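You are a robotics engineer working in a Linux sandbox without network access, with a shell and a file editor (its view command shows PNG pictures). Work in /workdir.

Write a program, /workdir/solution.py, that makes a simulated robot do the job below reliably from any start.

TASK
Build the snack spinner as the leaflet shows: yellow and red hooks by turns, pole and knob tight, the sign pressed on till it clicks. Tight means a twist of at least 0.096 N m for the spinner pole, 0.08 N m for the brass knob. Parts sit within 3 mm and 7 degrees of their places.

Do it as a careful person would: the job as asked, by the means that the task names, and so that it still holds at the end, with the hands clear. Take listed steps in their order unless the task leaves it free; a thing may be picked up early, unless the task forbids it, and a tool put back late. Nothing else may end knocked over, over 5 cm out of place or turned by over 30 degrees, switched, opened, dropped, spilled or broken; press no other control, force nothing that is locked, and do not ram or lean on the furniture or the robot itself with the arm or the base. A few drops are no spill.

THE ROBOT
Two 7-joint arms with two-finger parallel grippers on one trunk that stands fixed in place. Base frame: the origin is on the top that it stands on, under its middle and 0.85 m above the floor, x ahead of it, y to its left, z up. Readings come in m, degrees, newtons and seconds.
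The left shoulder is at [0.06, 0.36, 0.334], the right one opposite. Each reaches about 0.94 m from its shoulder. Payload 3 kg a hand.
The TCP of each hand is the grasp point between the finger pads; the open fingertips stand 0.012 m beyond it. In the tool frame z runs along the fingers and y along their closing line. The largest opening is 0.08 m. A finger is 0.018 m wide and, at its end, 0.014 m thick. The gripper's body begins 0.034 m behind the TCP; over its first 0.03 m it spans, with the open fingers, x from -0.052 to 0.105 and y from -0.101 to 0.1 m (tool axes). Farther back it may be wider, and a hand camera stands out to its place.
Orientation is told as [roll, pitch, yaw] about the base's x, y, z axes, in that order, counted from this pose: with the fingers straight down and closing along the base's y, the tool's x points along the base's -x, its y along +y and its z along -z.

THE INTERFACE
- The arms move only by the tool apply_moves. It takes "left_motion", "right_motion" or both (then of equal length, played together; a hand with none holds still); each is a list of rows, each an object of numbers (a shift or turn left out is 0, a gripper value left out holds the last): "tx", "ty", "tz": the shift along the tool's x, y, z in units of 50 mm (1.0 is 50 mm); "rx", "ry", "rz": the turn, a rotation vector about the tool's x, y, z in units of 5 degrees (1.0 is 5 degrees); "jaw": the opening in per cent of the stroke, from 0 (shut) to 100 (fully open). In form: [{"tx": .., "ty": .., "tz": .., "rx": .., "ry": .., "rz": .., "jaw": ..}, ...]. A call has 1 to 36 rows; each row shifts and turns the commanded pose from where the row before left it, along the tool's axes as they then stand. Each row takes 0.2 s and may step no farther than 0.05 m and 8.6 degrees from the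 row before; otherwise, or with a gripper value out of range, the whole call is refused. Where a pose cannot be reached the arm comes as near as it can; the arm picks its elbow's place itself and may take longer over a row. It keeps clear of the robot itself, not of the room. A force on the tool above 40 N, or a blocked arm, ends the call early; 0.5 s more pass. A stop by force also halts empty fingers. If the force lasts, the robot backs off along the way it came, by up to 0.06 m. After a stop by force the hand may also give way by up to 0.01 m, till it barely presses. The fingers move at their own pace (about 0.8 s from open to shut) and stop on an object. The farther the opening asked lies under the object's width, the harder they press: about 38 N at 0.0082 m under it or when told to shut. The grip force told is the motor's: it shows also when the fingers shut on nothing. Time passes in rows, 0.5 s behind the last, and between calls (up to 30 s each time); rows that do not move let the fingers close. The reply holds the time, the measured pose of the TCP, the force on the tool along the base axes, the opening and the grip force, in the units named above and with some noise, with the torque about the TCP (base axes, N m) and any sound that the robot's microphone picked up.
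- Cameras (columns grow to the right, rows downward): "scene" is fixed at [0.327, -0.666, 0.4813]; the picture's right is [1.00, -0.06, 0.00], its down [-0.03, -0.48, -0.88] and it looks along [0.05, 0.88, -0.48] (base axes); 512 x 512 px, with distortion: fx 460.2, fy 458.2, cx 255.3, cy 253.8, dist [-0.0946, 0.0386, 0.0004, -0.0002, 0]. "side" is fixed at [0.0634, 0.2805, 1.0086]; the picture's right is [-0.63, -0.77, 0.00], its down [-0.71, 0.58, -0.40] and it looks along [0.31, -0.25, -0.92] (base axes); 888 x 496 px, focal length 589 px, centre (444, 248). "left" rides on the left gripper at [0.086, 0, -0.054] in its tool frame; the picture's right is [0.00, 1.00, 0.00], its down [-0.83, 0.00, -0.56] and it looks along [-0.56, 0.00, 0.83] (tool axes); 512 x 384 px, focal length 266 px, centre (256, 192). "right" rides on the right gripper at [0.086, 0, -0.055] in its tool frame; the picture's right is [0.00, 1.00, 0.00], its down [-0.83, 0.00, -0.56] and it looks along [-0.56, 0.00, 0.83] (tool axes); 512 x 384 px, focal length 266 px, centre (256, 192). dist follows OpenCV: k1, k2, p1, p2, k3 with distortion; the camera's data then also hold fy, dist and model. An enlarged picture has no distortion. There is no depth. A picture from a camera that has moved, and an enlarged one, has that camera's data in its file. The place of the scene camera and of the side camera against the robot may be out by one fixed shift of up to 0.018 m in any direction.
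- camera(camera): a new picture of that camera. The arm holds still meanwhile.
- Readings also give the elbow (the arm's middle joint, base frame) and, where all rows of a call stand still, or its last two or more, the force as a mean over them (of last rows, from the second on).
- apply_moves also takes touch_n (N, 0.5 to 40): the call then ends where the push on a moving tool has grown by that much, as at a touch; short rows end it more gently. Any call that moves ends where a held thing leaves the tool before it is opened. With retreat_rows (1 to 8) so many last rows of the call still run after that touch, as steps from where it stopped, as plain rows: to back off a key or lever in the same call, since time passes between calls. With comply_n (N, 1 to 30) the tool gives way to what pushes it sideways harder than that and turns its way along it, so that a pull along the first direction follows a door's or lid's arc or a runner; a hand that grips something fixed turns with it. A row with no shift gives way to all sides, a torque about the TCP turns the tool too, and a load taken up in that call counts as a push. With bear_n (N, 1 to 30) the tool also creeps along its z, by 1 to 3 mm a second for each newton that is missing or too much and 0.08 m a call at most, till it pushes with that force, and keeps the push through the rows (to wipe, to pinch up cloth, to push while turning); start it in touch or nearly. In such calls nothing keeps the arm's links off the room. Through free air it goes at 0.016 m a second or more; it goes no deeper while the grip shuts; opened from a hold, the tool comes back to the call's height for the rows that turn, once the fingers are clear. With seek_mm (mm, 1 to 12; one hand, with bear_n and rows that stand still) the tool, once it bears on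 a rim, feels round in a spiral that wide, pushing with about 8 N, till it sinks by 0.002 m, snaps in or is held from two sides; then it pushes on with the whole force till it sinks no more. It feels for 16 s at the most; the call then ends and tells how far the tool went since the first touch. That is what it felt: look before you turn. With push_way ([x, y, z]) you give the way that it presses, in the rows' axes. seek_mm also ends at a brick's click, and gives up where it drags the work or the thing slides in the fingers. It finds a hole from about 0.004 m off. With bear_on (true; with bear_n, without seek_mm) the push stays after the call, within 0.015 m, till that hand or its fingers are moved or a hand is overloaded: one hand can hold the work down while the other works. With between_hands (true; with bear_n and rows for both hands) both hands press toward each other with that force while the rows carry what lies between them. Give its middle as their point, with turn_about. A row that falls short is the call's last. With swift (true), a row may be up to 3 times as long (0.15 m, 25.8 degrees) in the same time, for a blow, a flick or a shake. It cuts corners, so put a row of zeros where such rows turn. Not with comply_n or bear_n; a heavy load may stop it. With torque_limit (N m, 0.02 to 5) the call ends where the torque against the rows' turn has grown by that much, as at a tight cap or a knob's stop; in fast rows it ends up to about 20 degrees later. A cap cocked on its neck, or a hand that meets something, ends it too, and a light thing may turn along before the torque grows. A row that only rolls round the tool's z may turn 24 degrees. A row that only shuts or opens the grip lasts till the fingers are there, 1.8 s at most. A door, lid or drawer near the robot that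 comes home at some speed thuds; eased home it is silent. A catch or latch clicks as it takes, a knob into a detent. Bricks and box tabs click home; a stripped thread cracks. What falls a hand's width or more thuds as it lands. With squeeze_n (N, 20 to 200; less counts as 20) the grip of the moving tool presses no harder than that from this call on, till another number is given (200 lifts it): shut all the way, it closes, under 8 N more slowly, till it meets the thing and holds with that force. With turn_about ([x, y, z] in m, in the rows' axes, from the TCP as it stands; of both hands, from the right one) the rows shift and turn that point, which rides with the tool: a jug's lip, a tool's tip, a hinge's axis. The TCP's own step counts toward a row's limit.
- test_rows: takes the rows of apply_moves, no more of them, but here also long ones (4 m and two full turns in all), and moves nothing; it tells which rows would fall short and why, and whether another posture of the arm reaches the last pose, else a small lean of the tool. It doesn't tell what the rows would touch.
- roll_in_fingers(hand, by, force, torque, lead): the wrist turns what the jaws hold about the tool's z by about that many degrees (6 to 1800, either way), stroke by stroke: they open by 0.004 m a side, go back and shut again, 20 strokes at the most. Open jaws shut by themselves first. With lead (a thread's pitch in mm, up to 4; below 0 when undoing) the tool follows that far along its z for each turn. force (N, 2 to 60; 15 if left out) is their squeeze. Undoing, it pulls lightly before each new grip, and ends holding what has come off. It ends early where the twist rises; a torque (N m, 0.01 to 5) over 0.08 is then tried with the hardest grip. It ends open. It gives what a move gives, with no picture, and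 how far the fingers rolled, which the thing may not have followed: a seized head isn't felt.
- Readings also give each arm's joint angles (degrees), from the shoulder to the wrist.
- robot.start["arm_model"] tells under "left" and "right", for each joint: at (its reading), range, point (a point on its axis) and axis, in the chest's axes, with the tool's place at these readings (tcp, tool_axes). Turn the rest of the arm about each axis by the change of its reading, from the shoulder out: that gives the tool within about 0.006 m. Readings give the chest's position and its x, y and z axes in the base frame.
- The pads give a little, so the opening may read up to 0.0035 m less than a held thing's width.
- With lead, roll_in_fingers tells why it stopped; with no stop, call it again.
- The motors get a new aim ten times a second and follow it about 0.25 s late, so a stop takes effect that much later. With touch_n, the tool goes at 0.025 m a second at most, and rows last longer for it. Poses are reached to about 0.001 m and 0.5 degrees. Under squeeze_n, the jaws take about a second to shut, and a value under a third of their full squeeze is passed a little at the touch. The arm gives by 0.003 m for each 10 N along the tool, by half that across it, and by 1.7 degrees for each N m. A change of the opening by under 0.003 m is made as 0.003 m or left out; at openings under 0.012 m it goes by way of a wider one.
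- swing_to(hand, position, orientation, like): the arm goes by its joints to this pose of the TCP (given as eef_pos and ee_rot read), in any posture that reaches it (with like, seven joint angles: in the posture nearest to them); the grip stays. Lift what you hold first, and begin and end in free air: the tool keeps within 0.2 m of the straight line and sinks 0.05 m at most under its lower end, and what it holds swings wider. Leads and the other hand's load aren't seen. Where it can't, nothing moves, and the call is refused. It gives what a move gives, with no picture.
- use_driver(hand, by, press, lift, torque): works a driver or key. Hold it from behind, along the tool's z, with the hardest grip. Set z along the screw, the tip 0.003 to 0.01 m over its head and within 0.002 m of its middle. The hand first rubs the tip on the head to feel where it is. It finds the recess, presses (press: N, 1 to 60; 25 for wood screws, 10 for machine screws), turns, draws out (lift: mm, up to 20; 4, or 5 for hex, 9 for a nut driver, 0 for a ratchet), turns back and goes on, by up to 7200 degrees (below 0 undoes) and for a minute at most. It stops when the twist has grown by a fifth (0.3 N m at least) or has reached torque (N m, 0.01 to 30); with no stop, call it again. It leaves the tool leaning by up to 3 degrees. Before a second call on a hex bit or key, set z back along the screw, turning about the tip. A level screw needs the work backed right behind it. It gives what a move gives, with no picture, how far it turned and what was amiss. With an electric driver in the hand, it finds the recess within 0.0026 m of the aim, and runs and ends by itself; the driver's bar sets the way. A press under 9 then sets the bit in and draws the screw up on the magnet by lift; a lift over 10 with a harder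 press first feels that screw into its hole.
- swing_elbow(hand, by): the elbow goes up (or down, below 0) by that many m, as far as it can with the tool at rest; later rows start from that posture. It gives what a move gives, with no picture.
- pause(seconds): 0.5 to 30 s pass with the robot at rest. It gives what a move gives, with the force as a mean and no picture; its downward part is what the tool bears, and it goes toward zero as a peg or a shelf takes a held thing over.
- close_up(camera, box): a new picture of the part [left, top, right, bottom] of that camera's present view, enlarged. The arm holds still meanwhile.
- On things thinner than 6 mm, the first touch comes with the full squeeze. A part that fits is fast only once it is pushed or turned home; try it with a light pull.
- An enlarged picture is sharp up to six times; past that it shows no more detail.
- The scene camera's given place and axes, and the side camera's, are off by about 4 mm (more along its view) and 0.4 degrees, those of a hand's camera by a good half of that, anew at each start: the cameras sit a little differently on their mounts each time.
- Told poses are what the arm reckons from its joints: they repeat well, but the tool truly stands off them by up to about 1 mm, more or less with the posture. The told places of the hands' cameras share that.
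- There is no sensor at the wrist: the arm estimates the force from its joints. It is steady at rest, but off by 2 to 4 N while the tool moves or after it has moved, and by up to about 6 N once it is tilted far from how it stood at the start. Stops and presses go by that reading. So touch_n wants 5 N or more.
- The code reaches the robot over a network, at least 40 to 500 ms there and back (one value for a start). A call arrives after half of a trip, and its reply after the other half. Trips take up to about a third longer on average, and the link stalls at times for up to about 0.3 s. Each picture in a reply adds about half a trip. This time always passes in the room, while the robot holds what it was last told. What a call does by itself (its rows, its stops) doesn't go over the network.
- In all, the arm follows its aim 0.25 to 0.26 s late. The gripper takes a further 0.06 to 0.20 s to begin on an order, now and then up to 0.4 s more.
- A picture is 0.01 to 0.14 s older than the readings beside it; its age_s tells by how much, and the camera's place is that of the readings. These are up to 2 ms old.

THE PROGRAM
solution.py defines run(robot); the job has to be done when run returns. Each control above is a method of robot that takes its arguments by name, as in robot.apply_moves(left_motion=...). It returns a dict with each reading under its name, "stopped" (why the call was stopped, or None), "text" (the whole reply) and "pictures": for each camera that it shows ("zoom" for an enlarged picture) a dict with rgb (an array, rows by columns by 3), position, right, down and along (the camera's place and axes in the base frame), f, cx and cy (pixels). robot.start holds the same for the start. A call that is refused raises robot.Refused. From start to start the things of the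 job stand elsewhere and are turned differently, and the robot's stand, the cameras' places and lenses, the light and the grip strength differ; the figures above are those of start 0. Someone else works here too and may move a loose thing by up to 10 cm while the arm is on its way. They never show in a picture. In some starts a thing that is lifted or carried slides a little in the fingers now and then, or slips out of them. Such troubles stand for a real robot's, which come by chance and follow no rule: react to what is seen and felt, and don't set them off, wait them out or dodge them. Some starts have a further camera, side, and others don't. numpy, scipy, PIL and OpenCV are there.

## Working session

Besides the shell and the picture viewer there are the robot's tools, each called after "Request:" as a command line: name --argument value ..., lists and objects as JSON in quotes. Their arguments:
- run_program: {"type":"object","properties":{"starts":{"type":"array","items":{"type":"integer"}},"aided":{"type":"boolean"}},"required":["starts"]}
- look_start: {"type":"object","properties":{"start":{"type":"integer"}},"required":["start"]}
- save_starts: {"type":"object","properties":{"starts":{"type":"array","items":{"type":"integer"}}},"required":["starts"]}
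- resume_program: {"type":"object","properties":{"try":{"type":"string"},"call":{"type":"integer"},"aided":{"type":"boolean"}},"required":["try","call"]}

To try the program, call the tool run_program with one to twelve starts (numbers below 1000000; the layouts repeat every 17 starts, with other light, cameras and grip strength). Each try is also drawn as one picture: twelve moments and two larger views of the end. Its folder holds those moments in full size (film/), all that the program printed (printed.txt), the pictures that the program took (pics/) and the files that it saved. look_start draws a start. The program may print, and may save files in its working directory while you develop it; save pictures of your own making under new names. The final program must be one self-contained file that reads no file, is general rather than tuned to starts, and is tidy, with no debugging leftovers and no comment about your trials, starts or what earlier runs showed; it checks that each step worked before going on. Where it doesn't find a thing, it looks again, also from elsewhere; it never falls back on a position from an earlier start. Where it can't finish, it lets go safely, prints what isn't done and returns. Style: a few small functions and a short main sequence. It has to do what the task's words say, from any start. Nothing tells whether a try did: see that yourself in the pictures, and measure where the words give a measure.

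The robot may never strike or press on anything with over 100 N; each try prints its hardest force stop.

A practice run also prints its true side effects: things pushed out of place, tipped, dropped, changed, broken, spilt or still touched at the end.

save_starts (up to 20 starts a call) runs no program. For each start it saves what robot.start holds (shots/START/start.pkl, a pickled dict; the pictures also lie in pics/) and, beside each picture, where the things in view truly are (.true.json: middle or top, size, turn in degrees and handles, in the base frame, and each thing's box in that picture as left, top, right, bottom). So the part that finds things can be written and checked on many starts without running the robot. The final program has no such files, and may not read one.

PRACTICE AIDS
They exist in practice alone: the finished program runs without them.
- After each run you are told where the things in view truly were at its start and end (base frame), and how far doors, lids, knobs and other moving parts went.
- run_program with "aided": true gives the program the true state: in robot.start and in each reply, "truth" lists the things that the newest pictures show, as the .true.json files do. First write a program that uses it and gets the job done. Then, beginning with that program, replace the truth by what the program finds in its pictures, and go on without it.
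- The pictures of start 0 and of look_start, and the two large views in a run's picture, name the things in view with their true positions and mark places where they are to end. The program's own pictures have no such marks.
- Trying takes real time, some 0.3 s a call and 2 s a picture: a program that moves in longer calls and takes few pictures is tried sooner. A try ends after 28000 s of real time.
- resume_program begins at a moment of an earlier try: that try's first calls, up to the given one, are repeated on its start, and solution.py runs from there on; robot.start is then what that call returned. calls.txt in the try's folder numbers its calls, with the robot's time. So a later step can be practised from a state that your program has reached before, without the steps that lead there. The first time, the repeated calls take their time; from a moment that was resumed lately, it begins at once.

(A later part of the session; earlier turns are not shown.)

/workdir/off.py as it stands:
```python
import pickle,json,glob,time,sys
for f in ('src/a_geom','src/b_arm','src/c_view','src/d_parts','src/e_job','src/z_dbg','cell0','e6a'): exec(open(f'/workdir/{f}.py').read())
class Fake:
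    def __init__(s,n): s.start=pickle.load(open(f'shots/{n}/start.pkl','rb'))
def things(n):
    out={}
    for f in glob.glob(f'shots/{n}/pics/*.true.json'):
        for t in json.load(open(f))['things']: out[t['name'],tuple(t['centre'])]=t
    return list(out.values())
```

View /tmp/m.png

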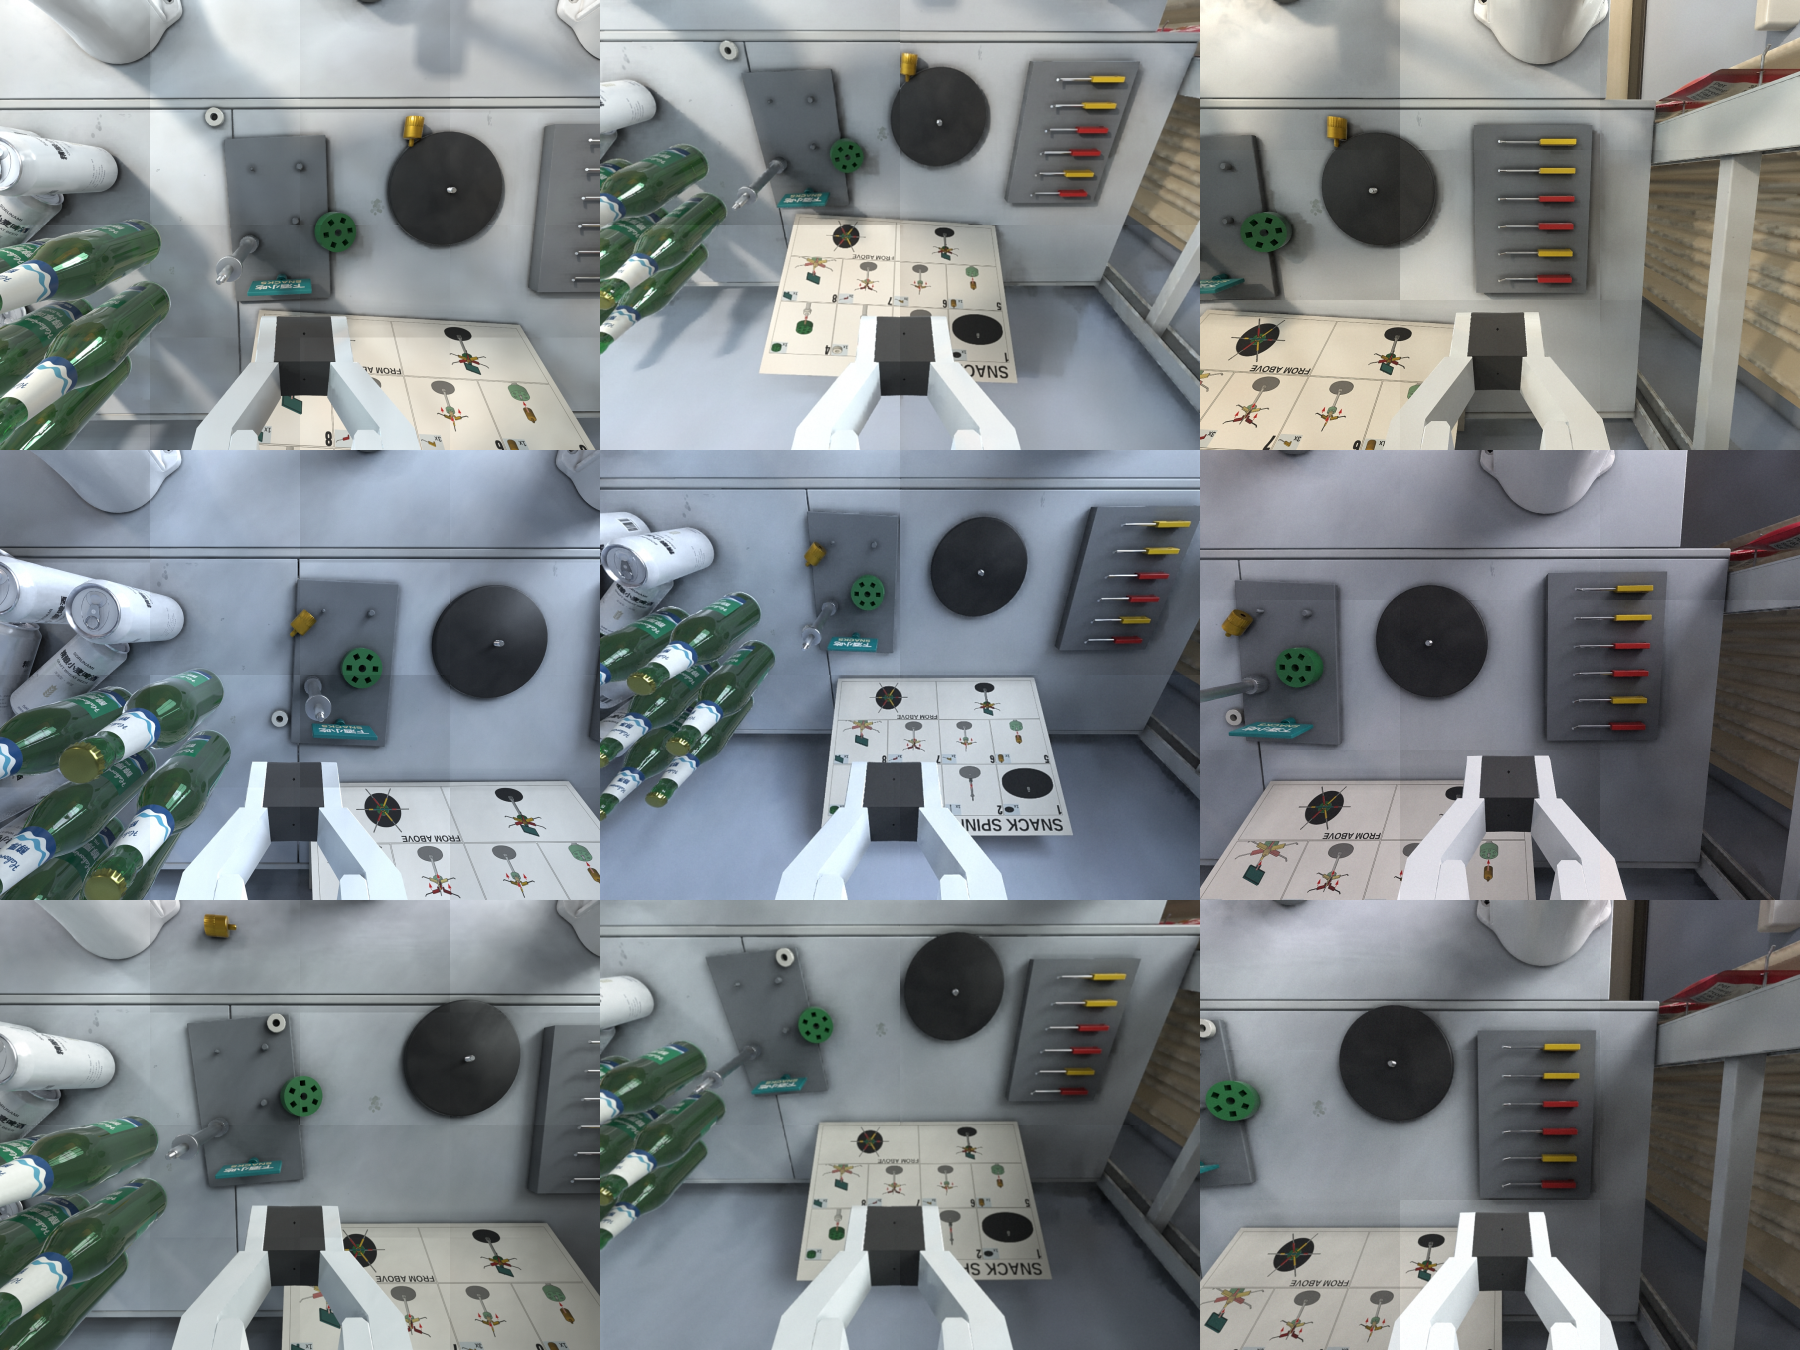

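```bash
cd /workdir && ls && cat mk.sh && wc -l src/*.py cell0.py e6*.py e9.py off.py && cat src/a_geom.py src/b_arm.py
```

```text
base.py
cal.py
cell0.py
ck5.pkl
dims.py
e1.py
e2.py
e3.py
e4.py
e5.py
e6a.py
e6b.py
e6c.py
e7.py
e8.py
e9.py
err.pkl
fing.py
kin.py
last.sh
logs.py
mk.sh
mont.py
off.py
old
pics
res.py
runs
shots
solution.py
src
start0
surveys
t.py
tools_sum.py
top.py
cd /workdir; cat src/a_geom.py src/b_arm.py src/c_view.py src/d_parts.py src/e_job.py src/z_dbg.py cell0.py "$@" > solution.py
   94 src/a_geom.py
  324 src/b_arm.py
  220 src/c_view.py
   53 src/d_parts.py
  224 src/e_job.py
   33 src/z_dbg.py
   26 cell0.py
   34 e6a.py
   12 e6b.py
   21 e6c.py
   22 e9.py
    9 off.py
 1072 total
import itertools

import cv2
import numpy as np
from scipy.spatial.transform import Rotation

inv, norm = np.linalg.inv, np.linalg.norm
X, Y, Z = 0, 1, 2
MM = 0.001
RANDOM = np.random.default_rng(0)


class Trouble(Exception):
    """A step did not work out."""


# ---------------------------------------------------------------- poses and solids

def shift(x=0.0, y=0.0, z=0.0):
    T = np.eye(4)
    T[:3, 3] = x, y, z
    return T


def turn(axis, degrees):
    """A turn about a coordinate axis; an array of angles gives a stack of poses."""
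    a = np.radians(degrees)
    i, j = (axis + 1) % 3, (axis + 2) % 3
    T = np.zeros(np.shape(a) + (4, 4)) + np.eye(4)
    T[..., i, i] = T[..., j, j] = np.cos(a)
    T[..., j, i], T[..., i, j] = np.sin(a), -np.sin(a)
    return T


def pose(position, rotvec=(0, 0, 0)):
    T = shift(*position)
    T[:3, :3] = Rotation.from_rotvec(rotvec).as_matrix()
    return T


def rotvec_of(T):
    return Rotation.from_matrix(T[:3, :3]).as_rotvec()


def carry(T, points):
    """Points moved by a pose, or by each of a stack of poses."""
    return np.asarray(points) @ np.swapaxes(T[..., :3, :3], -1, -2) + T[..., None, :3, 3]


def unit(v):
    return v / (norm(v, axis=-1, keepdims=True) + 1e-12)


def heading(v):
    return np.degrees(np.arctan2(v[1], v[0]))


def angle_between(a, b):
    return np.degrees(np.arccos(np.clip(unit(a) @ unit(b), -1, 1)))


def box(xs, ys, zs, at=np.eye(4)):
    low, high = np.array([xs, ys, zs], float).T
    return at @ shift(*(low + high) / 2), (high - low) / 2, False


def bar(xs, ys, zs, at=np.eye(4)):
    """A box given in millimetres."""
    return box(*np.array([xs, ys, zs]) * MM, at)


def rod(radius, z0, z1, at=np.eye(4)):
    """A cylinder along z, given in millimetres."""
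    return at @ shift(z=(z0 + z1) / 2 * MM), np.array([radius, radius, (z1 - z0) / 2]) * MM, True


def placed(T, solids):
    return [(T @ at, half, is_round) for at, half, is_round in solids]


def gaps_to(balls, solids):
    """The gap between a set of balls (x, y, z, radius) and each of the solids."""
    at, half, is_round = map(np.array, zip(*solids))
    back = inv(at)[:, :3].astype(np.float32)
    centres = balls[..., :3].astype(np.float32)
    x, y, z = (abs(centres @ back[:, k, :3].T + back[:, k, 3]) for k in (X, Y, Z))
    sides = [p - h for p, h in zip((np.where(is_round, np.hypot(x, y), x), y, z), half.T.astype(np.float32))]
    sides[Y] = np.where(is_round, sides[X], sides[Y])
    x, y, z = (np.maximum(side, 0) for side in sides)
    outside = np.sqrt(x * x + y * y * ~is_round + z * z)
    return (outside + np.minimum(np.maximum.reduce(sides), 0) - balls[..., 3:]).min(-2)


DOWN = turn(Y, 180)  # the tool with its fingers straight down


# ---------------------------------------------------------------- the arms

UPPER_ARM, FOREARM, WRIST = np.array([[0.0825, 0, 0.316], [-0.0825, 0, 0.384], [-0.088, 0, 0.207]])
CAMERA = shift(0.086, 0, -0.0545) @ turn(Y, -34.15) @ turn(Z, 90)  # x right, y down, z ahead

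# Balls (x, y, z, radius) that wrap each link, with some room to spare.
COLUMN_BALLS = [(0, 0, z, 0.094) for z in np.linspace(-0.33, -0.05, 8)] + [(0, 0.06, 0, 0.08), (0, -0.06, 0, 0.08)]
UPPER_BALLS = [(0, 0, 0.08, 0.08), (0, 0, 0.16, 0.075), (0.03, 0, 0.24, 0.075),
               (0.0825, 0.05, 0.316, 0.075), (0.0825, -0.05, 0.316, 0.075)]
FORE_BALLS = [(-0.07, 0, 0.07, 0.075), (-0.0825, 0, 0.14, 0.075), (-0.0825, 0, 0.22, 0.085), (-0.0825, 0, 0.3, 0.085)]
WRIST_BALLS = [(0, 0.04, 0, 0.065), (0, -0.04, 0, 0.065), (-0.088, 0, -0.03, 0.06)]
HAND_BALLS = ([(0, y, z, 0.026) for y in np.linspace(-0.082, 0.082, 9) for z in (-0.055, -0.083)]
              + [(-0.039, 0, z, 0.022) for z in (-0.06, -0.08)] + [(0.09, 0, -0.071, 0.026), (0.055, 0, -0.085, 0.015)]
              + [(0, 0, z, 0.052) for z in (-0.14, -0.18, -0.22)] + [(0.05, 0.05, -0.125, 0.03), (0.05, -0.05, -0.125, 0.03)])


LOW_THINGS = box((0, 1), (-1, 1), (0, 0.035))  # whatever may lie on the table


def finger_balls(opening):
    tips = [(x, s * (opening / 2 + y), 0.009, 0.003) for s in (-1, 1) for x in (-0.006, 0.006) for y in (0.003, 0.011)]
    return tips + [(0, s * (opening / 2 + y), z, r) for s in (-1, 1) for y, z, r in ((0.007, 0, 0.01), (0.016, -0.02, 0.014))]


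def hand_solids(opening):
    """The fingers and the palm, as far as they may hide things from a camera."""
    solids = [box((-0.021, 0.021), (-0.102, 0.102), (-0.1, -0.034))]
    for side in turn(Z, [0, 180]) @ shift(y=opening / 2):
        solids += [box((-0.0095, 0.0095), (0, 0.0145), (-0.007, 0.0125), side),
                   box((-0.011, 0.011), (0.006, 0.027), (-0.035, -0.006), side)]
    return solids


def balls_around(solids):
    """Balls strung along the longest side of each solid."""
    balls = []
    for at, half, _ in solids:
        long, radius = half.argmax(), np.sort(half)[1]
        reach = half[long] - radius
        for s in np.linspace(-reach, reach, int(2 * reach / 0.02) + 2):
            balls.append((*(at[:3, 3] + s * at[:3, long]), radius))
    return balls


def moved_balls(T, balls):
    balls = np.asarray(balls, float)
    centres = carry(T, balls[:, :3])
    return np.concatenate([centres, np.broadcast_to(balls[:, 3:], centres.shape[:-1] + (1,))], -1)


def ball_gap(a, b):
    """Least gap between two sets of balls, for each posture."""
    squares = (a[..., :, None, :3] ** 2).sum(-1) + (b[..., None, :, :3] ** 2).sum(-1) - 2 * a[..., :3] @ np.swapaxes(b[..., :3], -1, -2)
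    return (np.sqrt(abs(squares)) - a[..., :, None, 3] - b[..., None, :, 3]).min((-1, -2))


def crowding(gaps, wanted):
    """A cost for gaps that are narrower than wanted; it is prohibitive where there is no gap."""
    return (np.maximum(0, 1 - gaps / wanted) ** 2).sum(-1) + 99 * (gaps.min(-1) <= 0)


class Arm:
    """One arm: its readings, kinematics, path planning and camera."""

    def __init__(self, cell, name):
        model = cell.readings["arm_model"][name]
        self.cell, self.robot, self.name = cell, cell.robot, name
        self.base = shift(*np.add(model["point"][0], cell.readings["chest position"]))
        self.sign = np.sign(model["axis"][0][2])
        self.low, self.high = np.array(model["range"], float).T
        self.camera_error = np.eye(4)
        self.load = []  # the solids that the hand carries, in the tool frame

    def read(self, key):
        return np.array(self.cell.readings[f"{self.name}_{key}"], float)

    @property
    def joints(self):
        return self.read("joint angles")

    @property
    def tool(self):
        roll, pitch, yaw = self.read("ee_rot")
        return shift(*self.read("eef_pos")) @ turn(Z, yaw) @ turn(Y, pitch) @ turn(X, roll) @ DOWN

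    @property
    def push(self):
        """The upward force on the tool."""
        return self.read("ft_force")[Z]

    @property
    def other(self):
        return next(arm for arm in self.cell.arms if arm is not self)

    def links(self, q):
        """Poses of the upper arm, the forearm, the wrist and the tool."""
        a, b, c, d, e, f, g = np.moveaxis(q, -1, 0)
        upper = self.base @ turn(Z, self.sign * a) @ turn(Y, b) @ turn(Z, self.sign * c)
        fore = upper @ shift(*UPPER_ARM) @ turn(Y, d)
        wrist = fore @ shift(*FOREARM) @ turn(Z, self.sign * e) @ turn(Y, f)
        return upper, fore, wrist, wrist @ shift(*WRIST) @ turn(Z, self.sign * g)

    def postures(self, tool, step=8.0):
        """All postures that put the tool there, one for every few degrees of the last joint."""
        q7 = np.tile(np.arange(self.low[6], self.high[6], step), 2)
        wrist = inv(self.base) @ tool @ turn(Z, -self.sign * q7) @ shift(*-WRIST)
        span, a, b = wrist[:, :3, 3], norm(UPPER_ARM), norm(FOREARM)
        with np.errstate(invalid="ignore"):
            q4 = np.degrees(np.arccos(((span ** 2).sum(1) - a * a - b * b) / (2 * a * b))) + angle_between(UPPER_ARM, FOREARM)
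            in_fore = turn(Y, -q4)[:, :3, :3] @ UPPER_ARM + FOREARM
            in_wrist = np.einsum("nij,ni->nj", wrist[:, :3, :3], span)
            q5 = np.degrees(np.arcsin(-in_wrist[:, 1] / in_fore[:, 0]))
        q5[len(q5) // 2:] = 180 - q5[len(q5) // 2:]
        q6 = np.degrees(np.arctan2(in_fore[:, 0] * np.cos(np.radians(q5)), in_fore[:, 2]) - np.arctan2(in_wrist[:, 0], in_wrist[:, 2]))
        upper = wrist @ turn(Y, -q6) @ turn(Z, -q5) @ turn(Y, -q4)
        q1, q3 = np.degrees([np.arctan2(upper[:, 1, 2], upper[:, 0, 2]), np.arctan2(upper[:, 2, 1], -upper[:, 2, 0])])
        q2 = np.degrees(np.arccos(np.clip(upper[:, 2, 2], -1, 1)))
        q = np.c_[self.sign * q1, q2, self.sign * q3, q4, self.sign * q5, q6, q7]
        q = np.r_[q, q * [1, -1, 1, 1, 1, 1, 1] + [180, 0, 180, 0, 0, 0, 0]]
        middle = (self.low + self.high) / 2
        q = (q - middle + 180) % 360 - 180 + middle
        return q[self.slack(q) > 4]

    def slack(self, q):
        """Degrees left to the nearest joint limit."""
        return np.minimum(q - self.low, self.high - q).min(-1)

    def balls(self, q, fingers):
        upper, fore, wrist, tool = self.links(q)
        column = self.base @ turn(Z, self.sign * q[..., 0])
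        return [moved_balls(T, b) for T, b in ((column, COLUMN_BALLS), (upper, UPPER_BALLS), (fore, FORE_BALLS),
                                               (wrist, WRIST_BALLS), (tool, HAND_BALLS + fingers))]

    def fingers(self):
        """Balls that wrap the fingers and what they carry."""
        return finger_balls(self.read("width")) + balls_around(self.load)

    def clearance(self, q, fingers, solids, alone=False):
        """How far these postures keep from each solid, from the arm itself and from the other arm."""
        column, upper, fore, wrist, hand = self.balls(q, fingers)
        moving = np.concatenate([upper, fore, wrist, hand], -2)
        other = self.other.balls(self.other.joints, self.other.fingers())
        gaps = [ball_gap(hand, np.concatenate([column, upper], -2)) - 0.01, ball_gap(wrist, column) + 0.01,
                ball_gap(hand, fore[..., :3, :]) + 0.02, ball_gap(moving, other[0] if alone else np.concatenate(other)) - 0.01]
        return np.concatenate([gaps_to(moving, solids), np.stack(gaps, -1)], -1)

    def ease(self, q):
        """A cost that is low for an open posture with the elbow up."""
        elbow = self.links(q)[1][..., :3, 3]
        return (3 * (0.66 - elbow[..., 2]) + 0.6 * np.maximum(0, 1 - self.slack(q) / 20) + (q[..., 4] / 120) ** 2
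                + (q[..., 2] / 150) ** 2 + (q[..., 0] / 200) ** 2 + ((q[..., 6] - (self.low[6] + self.high[6]) / 2) / 300) ** 2)

    def choose(self, ways, costs=None, fingers=None, solids=None, alone=False, enough=3):
        """The ways that the arm can follow, best first, each as (cost, index, first posture).

        A way is a list of tool poses with short straight moves between them.
        """
        fingers, solids = fingers or self.fingers(), solids or self.cell.obstacles()
        costs = np.zeros(len(ways)) if costs is None else np.array(costs, float)
        hand_costs = np.zeros(len(ways))
        for i, way in enumerate(ways):
            steps = np.array([way[0]] + [T for a, b in itertools.pairwise(way) for T in list(between(a, b, 3))[1:]])
            hand_gaps = gaps_to(moved_balls(steps, HAND_BALLS), solids).min(0)
            finger_gaps = gaps_to(moved_balls(steps, fingers), solids).min(0)
            hand_costs[i] = crowding(hand_gaps - 0.003, 0.03) + crowding(finger_gaps, 0.008)
        costs, found = costs + hand_costs, []
        for i in np.argsort(costs, kind="stable"):
            if costs[i] > 50 or (len(found) >= enough and costs[i] + 1 > sorted(found)[enough - 1][0]):
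                break
            q = self.postures(ways[i][0])
            first = q = q[np.argsort(self.ease(q))[:14]]
            cost = np.zeros(len(q))
            for k, tool in enumerate(ways[i] if len(q) else ()):
                if k:
                    ahead = np.r_[self.postures(tool), [q[0] + 360]]
                    apart = abs(ahead[None] - q[:, None]).max(-1)
                    q, cost = ahead[apart.argmin(1)], cost + 99 * (apart.min(1) > 40)
                gaps = self.clearance(q, [], solids, alone)
                cost = np.maximum(cost, self.ease(q) + crowding(gaps, 0.03))
            cost += costs[i] + norm(first - self.joints, axis=1) / 600
            if len(cost) and cost.min() < 50:
                found.append((cost.min(), i, first[cost.argmin()]))
        return sorted(found, key=lambda f: f[0])

    def route(self, goal):
        """Postures that lead to the goal through free air: two random trees, joined and shortened."""
        fingers, solids = self.fingers(), self.cell.obstacles() + [LOW_THINGS]
        ends = np.array([self.joints, goal])
        end_gaps = self.clearance(ends, fingers, solids)

        def free(a, b):
            q = np.linspace(a, b, int(abs(b - a).max() / 2.5) + 2)
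            near_ends = end_gaps - 0.002 + 0.0004 * norm(q[:, None] - ends, axis=-1)[..., None]
            return (self.clearance(q, fingers, solids) > np.minimum(margin, near_ends.min(1))).all()

        trees, margin = [[[ends[0]]], [[goal]]], 0.025
        path = list(ends) if free(*ends) else None
        for k in range(1200):
            if path:
                break
            margin = max(0.01, 0.025 - k / 20000)
            mine, theirs = trees[k % 2], trees[1 - k % 2]
            aim = ends[0] + RANDOM.random() * (goal - ends[0]) + RANDOM.normal(0, 15 + k / 20, 7)
            aim = np.clip(aim, self.low + 6, self.high - 6)
            branch = min(mine, key=lambda b: norm(b[-1] - aim))
            aim = branch[-1] + (aim - branch[-1]) * min(1, RANDOM.uniform(10, 60) / norm(aim - branch[-1]))
            if free(branch[-1], aim):
                mine.append(branch + [aim])
                meet = min(theirs, key=lambda b: norm(b[-1] - aim))
                if free(aim, meet[-1]):
                    path = (mine[-1] + meet[::-1])[::-1 if k % 2 else 1]
        if not path:
            return None
        short = [0]
        while short[-1] < len(path) - 1:
            short.append(next(j for j in range(len(path) - 1, short[-1], -1) if j == short[-1] + 1 or free(path[short[-1]], path[j])))
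        return [q for a, b in itertools.pairwise(short)
                for q in np.linspace(path[a], path[b], int(abs(path[b] - path[a])[:6].max() / 50) + 2)[1:]]

    def call(self, control, **arguments):
        self.cell.readings.update(getattr(self.robot, control)(**arguments))
        return self.cell.readings["stopped"]

    def swing(self, goal):
        """Go to a posture through free air; tell whether the arm got there."""
        for _ in range(3):
            path = self.route(goal)
            if path is None:
                return False
            if all(self.hop(q) for q in path):
                return True
        return False

    def hop(self, q):
        """Go to a nearby posture by the joints or, where the robot declines that, by rows."""
        T = self.links(q)[3]
        angles = Rotation.from_matrix((T @ DOWN)[:3, :3]).as_euler("xyz", degrees=True)
        try:
            stopped = self.call("swing_to", hand=self.name, position=T[:3, 3].tolist(), orientation=angles.tolist(), like=q.tolist())
        except self.robot.Refused as e:
            debug("refused", self.name, self.joints.round(), q.round())
            if abs(q - self.joints).max() > 25:
                return self.hop((q + self.joints) / 2) and self.hop(q)
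            stopped = self.follow(self.links(np.linspace(self.joints, q, 17)[1:])[3])
            debug("  rows", self.joints.round(), (self.tool - T)[:3, 3] * 1000, stopped)
        if stopped:
            raise Trouble(f"the {self.name} arm was stopped on its way: {stopped}")
        return abs(self.joints - q).max() < 20 and norm((self.tool - T)[:3, 3]) < 0.01

    def go(self, ways, costs=None, **limits):
        """Swing to the start of the best of these ways and tell which it was."""
        for _, i, q in self.choose(ways, costs, **limits)[:4]:
            if self.swing(q):
                return i
        raise Trouble(f"the {self.name} arm finds no way to where it is needed")

    def rows(self, rows, **options):
        return self.call("apply_moves", **{f"{self.name}_motion": rows}, **options)

    def follow(self, poses, **options):
        """Go through these poses, a row for each; tell why the move stopped early, if it did."""
        steps = [inv(a) @ b for a, b in itertools.pairwise([self.tool, *poses])]
        rows = [np.r_[T[:3, 3] / 0.05, np.degrees(rotvec_of(T)) / 5].tolist() for T in steps]
        return self.rows([dict(zip(("tx", "ty", "tz", "rx", "ry", "rz"), row)) for row in rows], **options)

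    def move(self, tool, step=0.03, **options):
        """Go straight to a pose, by rows of at most that step."""
        change = inv(self.tool) @ tool
        count = min(36, int(max(norm(change[:3, 3]) / step, norm(rotvec_of(change)) / 0.12)) + 1)
        return self.follow(list(between(self.tool, tool, count))[1:], **options)

    def settle(self, tool):
        """Go to a pose in free air and take out what the arm falls short by."""
        for _ in range(4):
            error = inv(self.tool) @ tool
            if norm(error[:3, 3]) < 0.00025 and norm(rotvec_of(error)) < 0.003:
                break
            if self.move(tool):
                raise Trouble(f"the {self.name} hand was stopped: {self.cell.readings['stopped']}")

    def feel(self, tool, force=6):
        """Go slowly to a pose, but stop at a touch; tell how far the tool is short of it."""
        for _ in range(4):
            before = self.tool
            if not self.move(tool, 0.003, touch_n=force) or norm((self.tool - before)[:3, 3]) < 0.0015:
                break
        return norm((tool - self.tool)[:3, 3])

    def roll(self, degrees, lead=0.0):
        """Turn about the tool's z, following a thread of that lead."""
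        count = int(abs(degrees) / 15) + 1
        if self.rows([{"rz": degrees / count / 5, "tz": degrees / count / 360 * lead / 0.05}] * count):
            raise Trouble(f"the {self.name} hand was stopped: {self.cell.readings['stopped']}")

    def view_from(self, tool):
        """What the hand's camera would take in with the tool at that pose."""
        sample = self.cell.first_pictures[self.name]
        screens = placed(tool, hand_solids(self.read("width")) + self.load)
        return View(sample, tool @ CAMERA @ self.camera_error, screens)

    def picture(self, point=None, radius=None, with_load=True):
        """A picture from the hand's camera; with a point, enlarged so that it just shows that radius round it."""
        if point is None:
            reply = self.robot.camera(camera=self.name)
        else:
            whole = self.view_from(self.tool)
            half = whole.size / 2 * np.clip(whole.f * radius / carry(inv(whole.eye), [point])[0, Z] / (whole.size[1] / 2), 1 / 6, 1)
            corner = np.clip(whole.project(point) - half, 0, whole.size - 2 * half).astype(int)
            reply = self.robot.close_up(camera=self.name, box=[int(v) for v in (*corner, *(corner + 2 * half))])
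        picture = next(iter(reply["pictures"].values()))
        screens = [s for arm in self.cell.arms for s in placed(arm.tool, hand_solids(arm.read("width")) + arm.load * with_load)]
        return View(picture, told_eye(picture) @ self.camera_error, screens)

    def jaws(self, opening, squeeze=200):
        self.rows([{"jaw": float(np.clip(opening / 0.08 * 100, 0, 100))}], squeeze_n=squeeze)
        return float(self.read("width"))


def between(a, b, count):
    """Evenly spaced poses from a to b, both included."""
    change = inv(a) @ b
    return (a @ pose(change[:3, 3] * s, rotvec_of(change) * s) for s in np.linspace(0, 1, count + 1))
```

```bash
cd /workdir && cat src/c_view.py src/d_parts.py
```

```text
# ---------------------------------------------------------------- pictures

def told_eye(picture):
    eye = shift(*picture["position"])
    eye[:3, :3] = Rotation.from_matrix(np.transpose([picture[k] for k in ("right", "down", "along")])).as_matrix()
    return eye


class View:
    """A picture with the camera that took it."""

    def __init__(self, picture, eye, screens):
        self.rgb, self.eye, self.screens, self.blurred = picture["rgb"], eye, screens, {}
        self.f, self.centre = picture["f"], np.array([picture["cx"], picture["cy"]]) - 0.5
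        self.size = np.array(self.rgb.shape[1::-1])

    def project(self, points):
        p = (points - self.eye[:3, 3]) @ self.eye[:3, :3]
        return self.centre + self.f * p[..., :2] / np.maximum(p[..., 2:], 1e-4)

    def rays(self, pixels):
        flat = (np.asarray(pixels, float) - self.centre) / self.f
        return unit(np.concatenate([flat, np.ones(flat.shape[:-1] + (1,))], -1)) @ self.eye[:3, :3].T

    def at_height(self, pixels, z):
        rays = self.rays(pixels)
        return self.eye[:3, 3] + rays * (z - self.eye[2, 3]) / np.minimum(rays[..., 2:], -1e-3)

    def sample(self, pixels, blur):
        if blur not in self.blurred:
            self.blurred[blur] = cv2.GaussianBlur(np.sqrt(self.rgb.astype(np.float32) + 8) * 16, (0, 0), blur)
        pixels = pixels.astype(np.float32)
        return cv2.remap(self.blurred[blur], pixels[..., 0], pixels[..., 1], cv2.INTER_LINEAR, borderMode=cv2.BORDER_REPLICATE)

    def shows(self, points, border=4):
        pixels = self.project(points)
        return ((pixels > border) & (pixels < self.size - border)).all(-1)


def passage(points, eye, solid, growth):
    """Where the ways from the points to the eye enter and leave a solid, as shares of their length."""
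    at, half, is_round = solid
    half = half + growth
    p = (points - at[:3, 3]) @ at[:3, :3]
    d = (eye - points) @ at[:3, :3] + 1e-12
    low, high = np.sort([(-half - p) / d, (half - p) / d], 0)
    enter, leave = np.maximum(low.max(1), 0), np.minimum(high.min(1), 1)
    if is_round:
        a, b = (d[:, :2] ** 2).sum(1), (p[:, :2] * d[:, :2]).sum(1)
        root = np.sqrt(np.maximum(b * b - a * ((p[:, :2] ** 2).sum(1) - half[0] ** 2), 0))
        enter, leave = np.maximum(enter, (-b - root) / a), np.minimum(leave, (-b + root) / a)
    return enter, leave


def hidden(points, eye, solids):
    """Which points lie behind one of the solids, seen from the eye."""
    return np.any([np.less(*passage(points, eye, solid, -0.0001)) for solid in solids] + [np.zeros(len(points), bool)], 0)


def line(a, b, spacing):
    """Points along a straight edge, each followed by the edge's direction."""
    a, b = np.array(a, float), np.array(b, float)
    count = int(norm(b - a) / spacing)
    return np.c_[a + np.outer((np.arange(count) + 0.5) / max(count, 1), b - a), np.tile(unit(b - a), (count, 1))]


def edges_of(solid, eye, spacing):
    """The rims, corners and outline of a solid."""
    at, half, is_round = solid
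    if is_round:
        radius, _, height = half
        a = np.linspace(0, 2 * np.pi, int(2 * np.pi * radius / spacing) + 6, endpoint=False)
        edges = [np.c_[radius * np.cos(a), radius * np.sin(a), z + 0 * a, -np.sin(a), np.cos(a), 0 * a] for z in {-height, height}]
        x, y, _ = carry(inv(at), [eye])[0]
        for side in (-1, 1) if np.hypot(x, y) > radius else ():
            b = np.arctan2(y, x) + side * np.arccos(radius / np.hypot(x, y))
            edges.append(line(*[(radius * np.cos(b), radius * np.sin(b), z) for z in (-height, height)], spacing))
    else:
        corners = sorted(set(itertools.product(*zip(-half, half))))
        edges = [line(a, b, spacing) for a, b in itertools.combinations(corners, 2) if np.count_nonzero(np.subtract(a, b)) == 1]
    edges = np.concatenate(edges)
    return np.c_[carry(at, edges[:, :3]), edges[:, 3:] @ at[:3, :3].T]


class Shape:
    """A part: its solids, and the holes in them."""

    def __init__(self, solids, holes=()):
        self.solids, self.holes = list(solids), list(holes)
        corners = np.concatenate([carry(at, [half, -half]) for at, half, _ in self.solids or self.holes])
        self.low, self.high = corners.min(0), corners.max(0)
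        self.middle, self.radius = (self.low + self.high) / 2, (self.high - self.low).max() / 2

    def extent(self, T):
        """The middle of the part at that pose, and a radius that takes it in with room to spare."""
        return carry(T, [self.middle])[0], self.radius + 0.012

    def moved(self, T):
        return Shape(placed(T, self.solids), placed(T, self.holes))

    def outline(self, T, view, screens=()):
        """Points on the edges that the view shows (in the part's frame), with the edges' normals in the picture."""
        eye = carry(inv(T), [view.eye[:3, 3]])[0]
        spacing = max(0.0003, 5 * norm(eye - self.middle) / view.f)
        edges = [edges_of(solid, eye, spacing) for solid in self.solids]
        exits = [edge[:, :3] for edge in edges]
        for hole in self.holes:
            edges.append(edges_of(hole, eye, spacing))
            inside = edges[-1][:, :3]
            exits.append(inside + passage(inside, eye, hole, 0.00001)[1][:, None] * (eye - inside))
        edges, exits = np.concatenate(edges), np.concatenate(exits)
        points = carry(T, edges[:, :3])
        seen = view.shows(points) & ~hidden(exits, eye, self.solids + placed(inv(T), view.screens + list(screens)))
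        along = unit(view.project(points + 1e-4 * edges[:, 3:] @ T[:3, :3].T) - view.project(points))
        return edges[seen, :3], along[seen, ::-1] * [1, -1]


def rarity(normals):
    """Weights under which the short ends of a long part count as much as its sides."""
    return np.minimum(1, CROWD / ((normals @ normals.T) ** 16).sum(1))


CROWD = 25


def find_edges(view, pixels, normals, reach):
    """For each pixel the offset along its normal to the likeliest edge, and how clear that edge is (0 to 1)."""
    steps = np.arange(-reach - 2, reach + 3) * 1.0
    along = normals[:, ::-1] * [1, -1]
    spots = pixels[:, None] + steps[:, None] * normals[:, None]
    profile = sum(view.sample(spots + s * along[:, None], 0.9 if reach < 8 else 1.4) for s in (-2, 0, 2)) / 3
    slope = norm(profile[:, 2:] - profile[:, :-2], axis=-1) / 2
    left, middle, right = slope[:, :-2], slope[:, 1:-1], slope[:, 2:]
    clear = middle ** 2 / (middle ** 2 + 3.0 ** 2) * (middle >= left) * (middle >= right)
    best = (clear * middle ** 0.25 * np.exp(-(steps[2:-2] / reach) ** 2)).argmax(1)
    pick = np.arange(len(best)), best
    offset = steps[2:-2][best] + 0.5 * (left - right)[pick] / np.minimum((left - 2 * middle + right)[pick], -1e-6)
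    return offset, clear[pick]


def fit(shape, T, views, play, reaches=(12, 8, 5, 3, 2, 2), screens=(), prior=None):
    """Refine a part's pose until its edges lie on those in the views.

    play holds how far the part may be from its prior pose: along (m) and about (degrees) its own x, y and z.
    The result is the pose and the share of the edges that were found there.
    """
    prior = T if prior is None else prior
    weight = 1 / np.maximum(np.r_[play[:3], np.radians(play[3:])], 1e-7) ** 2
    quality = 0.0
    for reach in reaches:
        slopes, gaps, clears, shares = [], [], [], []
        for view in views:
            points, normals = shape.outline(T, view, screens)
            if len(points) == 0:
                continue
            pixels = view.project(carry(T, points))
            offset, clear = find_edges(view, pixels, normals, reach)
            nudged = view.project(carry(T @ NUDGES, points))
            slopes.append(((nudged - pixels) * normals).sum(-1).T / 1e-6)
            gaps.append(offset)
            clears.append(clear)
            shares.append(rarity(normals))
        if sum(map(len, gaps)) < 15:
            return T, 0.0
        slopes, gaps, clears, shares = map(np.concatenate, (slopes, gaps, clears, shares))
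        away = inv(prior) @ T
        away, step = np.r_[away[:3, 3], rotvec_of(away)], np.zeros(6)
        for scale in reach * np.array([1, 0.6, 0.4, 0.3]):
            trust = 0.3 * shares * clears / (1 + ((gaps - slopes @ step) / scale) ** 2) ** 2
            step = np.linalg.solve(slopes.T * trust @ slopes + np.diag(weight), slopes.T * trust @ gaps - weight * away)
        T = T @ pose(step[:3], step[3:])
        quality = np.average(clears * np.exp(-(gaps - slopes @ step) ** 2 / 3), weights=shares)
    return T, quality


NUDGES = np.array([pose(v[:3], v[3:]) for v in np.eye(6) * 1e-6])


def grid(reach, step):
    """Shifts up to that far along x, y and z."""
    axes = [np.arange(-round(r / s), round(r / s) + 1) * s for r, s in np.broadcast(reach, step)]
    return np.array([shift(*p) for p in itertools.product(*axes)])


def search(shape, T, views, poses, blur, screens=(), keep=3):
    """The few of the poses, all near T, at which the part's edges have the most support."""
    score = np.zeros(len(poses))
    for view in views:
        points, normals = shape.outline(T, view, screens)
        if len(points):
            shares = np.cumsum(rarity(normals))
            few = np.unique(np.searchsorted(shares, np.linspace(0, shares[-1], 150)))
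            pixels = view.project(carry(poses, points[few]))
            step = norm(view.sample(pixels + blur * normals[few], blur) - view.sample(pixels - blur * normals[few], blur), axis=-1)
            score += (step / (step + 30)).mean(1)
    best = []
    for i in np.argsort(-score)[:300]:
        pixels = views[0].project(carry(poses[i], points_round(shape)))
        if all(abs(pixels - other).max() > 3 * blur for _, other in best):
            best.append((poses[i], pixels))
            if len(best) == keep:
                break
    return [T for T, _ in best]


def points_round(shape):
    return [at[:3, 3] for at, _, _ in shape.solids + shape.holes]



def best_fit(shape, guess, views, poses, play, screens=()):
    """The pose that fits best, starting from the guess and from the likeliest of the poses; and its quality."""
    def merit(found):
        away = inv(guess) @ found[0]
        return found[1] - 0.03 * np.log1p((np.r_[away[:3, 3], np.degrees(rotvec_of(away))] / play) ** 2).sum()

    starts = [guess] + search(shape, guess, views, poses, 4, screens, 5)
    return max((fit(shape, T, views, play, (8, 5, 3, 2, 2), screens) for T in starts), key=merit)


# ---------------------------------------------------------------- the parts

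ALL_ROUND = np.arange(0, 360, 15)


def grips(height, tilts, x=0.0):
    """Tool poses from above with the fingertips that many mm over the part's base, each with its cost."""
    return [(shift(x * MM, 0, height * MM + 0.008 * np.cos(a) + 0.009 * abs(np.sin(a))) @ DOWN @ turn(Y, tilt) @ shift(z=-0.004), abs(tilt) / 40)
            for tilt, a in zip(tilts, np.radians(tilts))]


def leaning(tilts, step):
    """Ways to stand upright or to lean to any side."""
    return [np.eye(4)] + [turn(Z, a) @ turn(Y, tilt) @ turn(Z, -a) for tilt in tilts for a in range(0, 360, step)]


class Part:
    """A thing on the table. Its frame has z up as it sits on the spinner, and its origin at its base."""

    def __init__(self, name, shape, rests, width=0.0, holds=(), spins=(0,), depth=0.0):
        self.name, self.shape = name, shape
        self.rests = rests  # the ways it may be turned as it lies about
        self.width, self.holds = width * MM, holds  # where the fingers take it
        self.spins = turn(Z, spins)  # the turns that leave it the same to the fingers
        self.depth = depth * MM  # how far it goes down from its first touch to its seat
        self.base, self.place = None, None  # what it sits on, if it moves with that, and its pose there

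    @property
    def pose(self):
        return self.place if self.base is None else self.base.pose @ self.place

    @pose.setter
    def pose(self, T):
        self.place = T if self.base is None else inv(self.base.pose) @ T

    @property
    def solids(self):
        return [] if self.pose is None else placed(self.pose, self.shape.solids)


FOOT = Shape([rod(85, 0, 16), rod(4, 22, 33.8), rod(3, 33.8, 36)])
POLE = Shape([rod(12.6, 0, 22.5), rod(8, 22.5, 145), rod(13.9, 145, 150), rod(5, 150, 182), rod(3, 182, 191.5)])
RING = Shape([rod(13, 0.6, 7.4), rod(12.4, 0, 8)], [rod(5.5, 0, 8)])
HUB = Shape([rod(29, 0, 22)], [rod(5.45, 0, 22)] + [bar((15, 23), (-4, 4), (22, 22), turn(Z, a)) for a in range(0, 360, 60)])
KNOB = Shape([rod(12.8, 0, 14), rod(13, 14, 29.2), rod(3.27, 29.2, 41)])
HOOK = Shape([bar((-3.7, 46), (-3.9, 3.9), (0, 15.8)), bar((-3.8, 3.8), (-3.8, 3.8), (-12.6, 0)), bar((-2.6, 2.6), (-2.6, 2.6), (-15, -14.5)),
              rod(1.5, 46, 94, shift(z=0.008) @ turn(Y, 90)), rod(1.5, 0, 14.1, shift(0.094, 0, 0.008) @ turn(Y, 45))])
SIGN = Shape([rod(7.2, 0, 14.5), bar((-44, 44), (-2.4, 2.4), (14.5, 64))])
PEGS = [(30, -45), (90, 0), (0, 25), (-80, 35), (-80, -35)]
PART_BOARD = Shape([bar((-125, 125), (-75, 75), (0, 10))] + [rod(3.5, 10, 21, shift(x * MM, y * MM)) for x, y in PEGS])
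HOOK_BOARD = Shape([bar((-125, 125), (-75, 75), (0, 21))])
```

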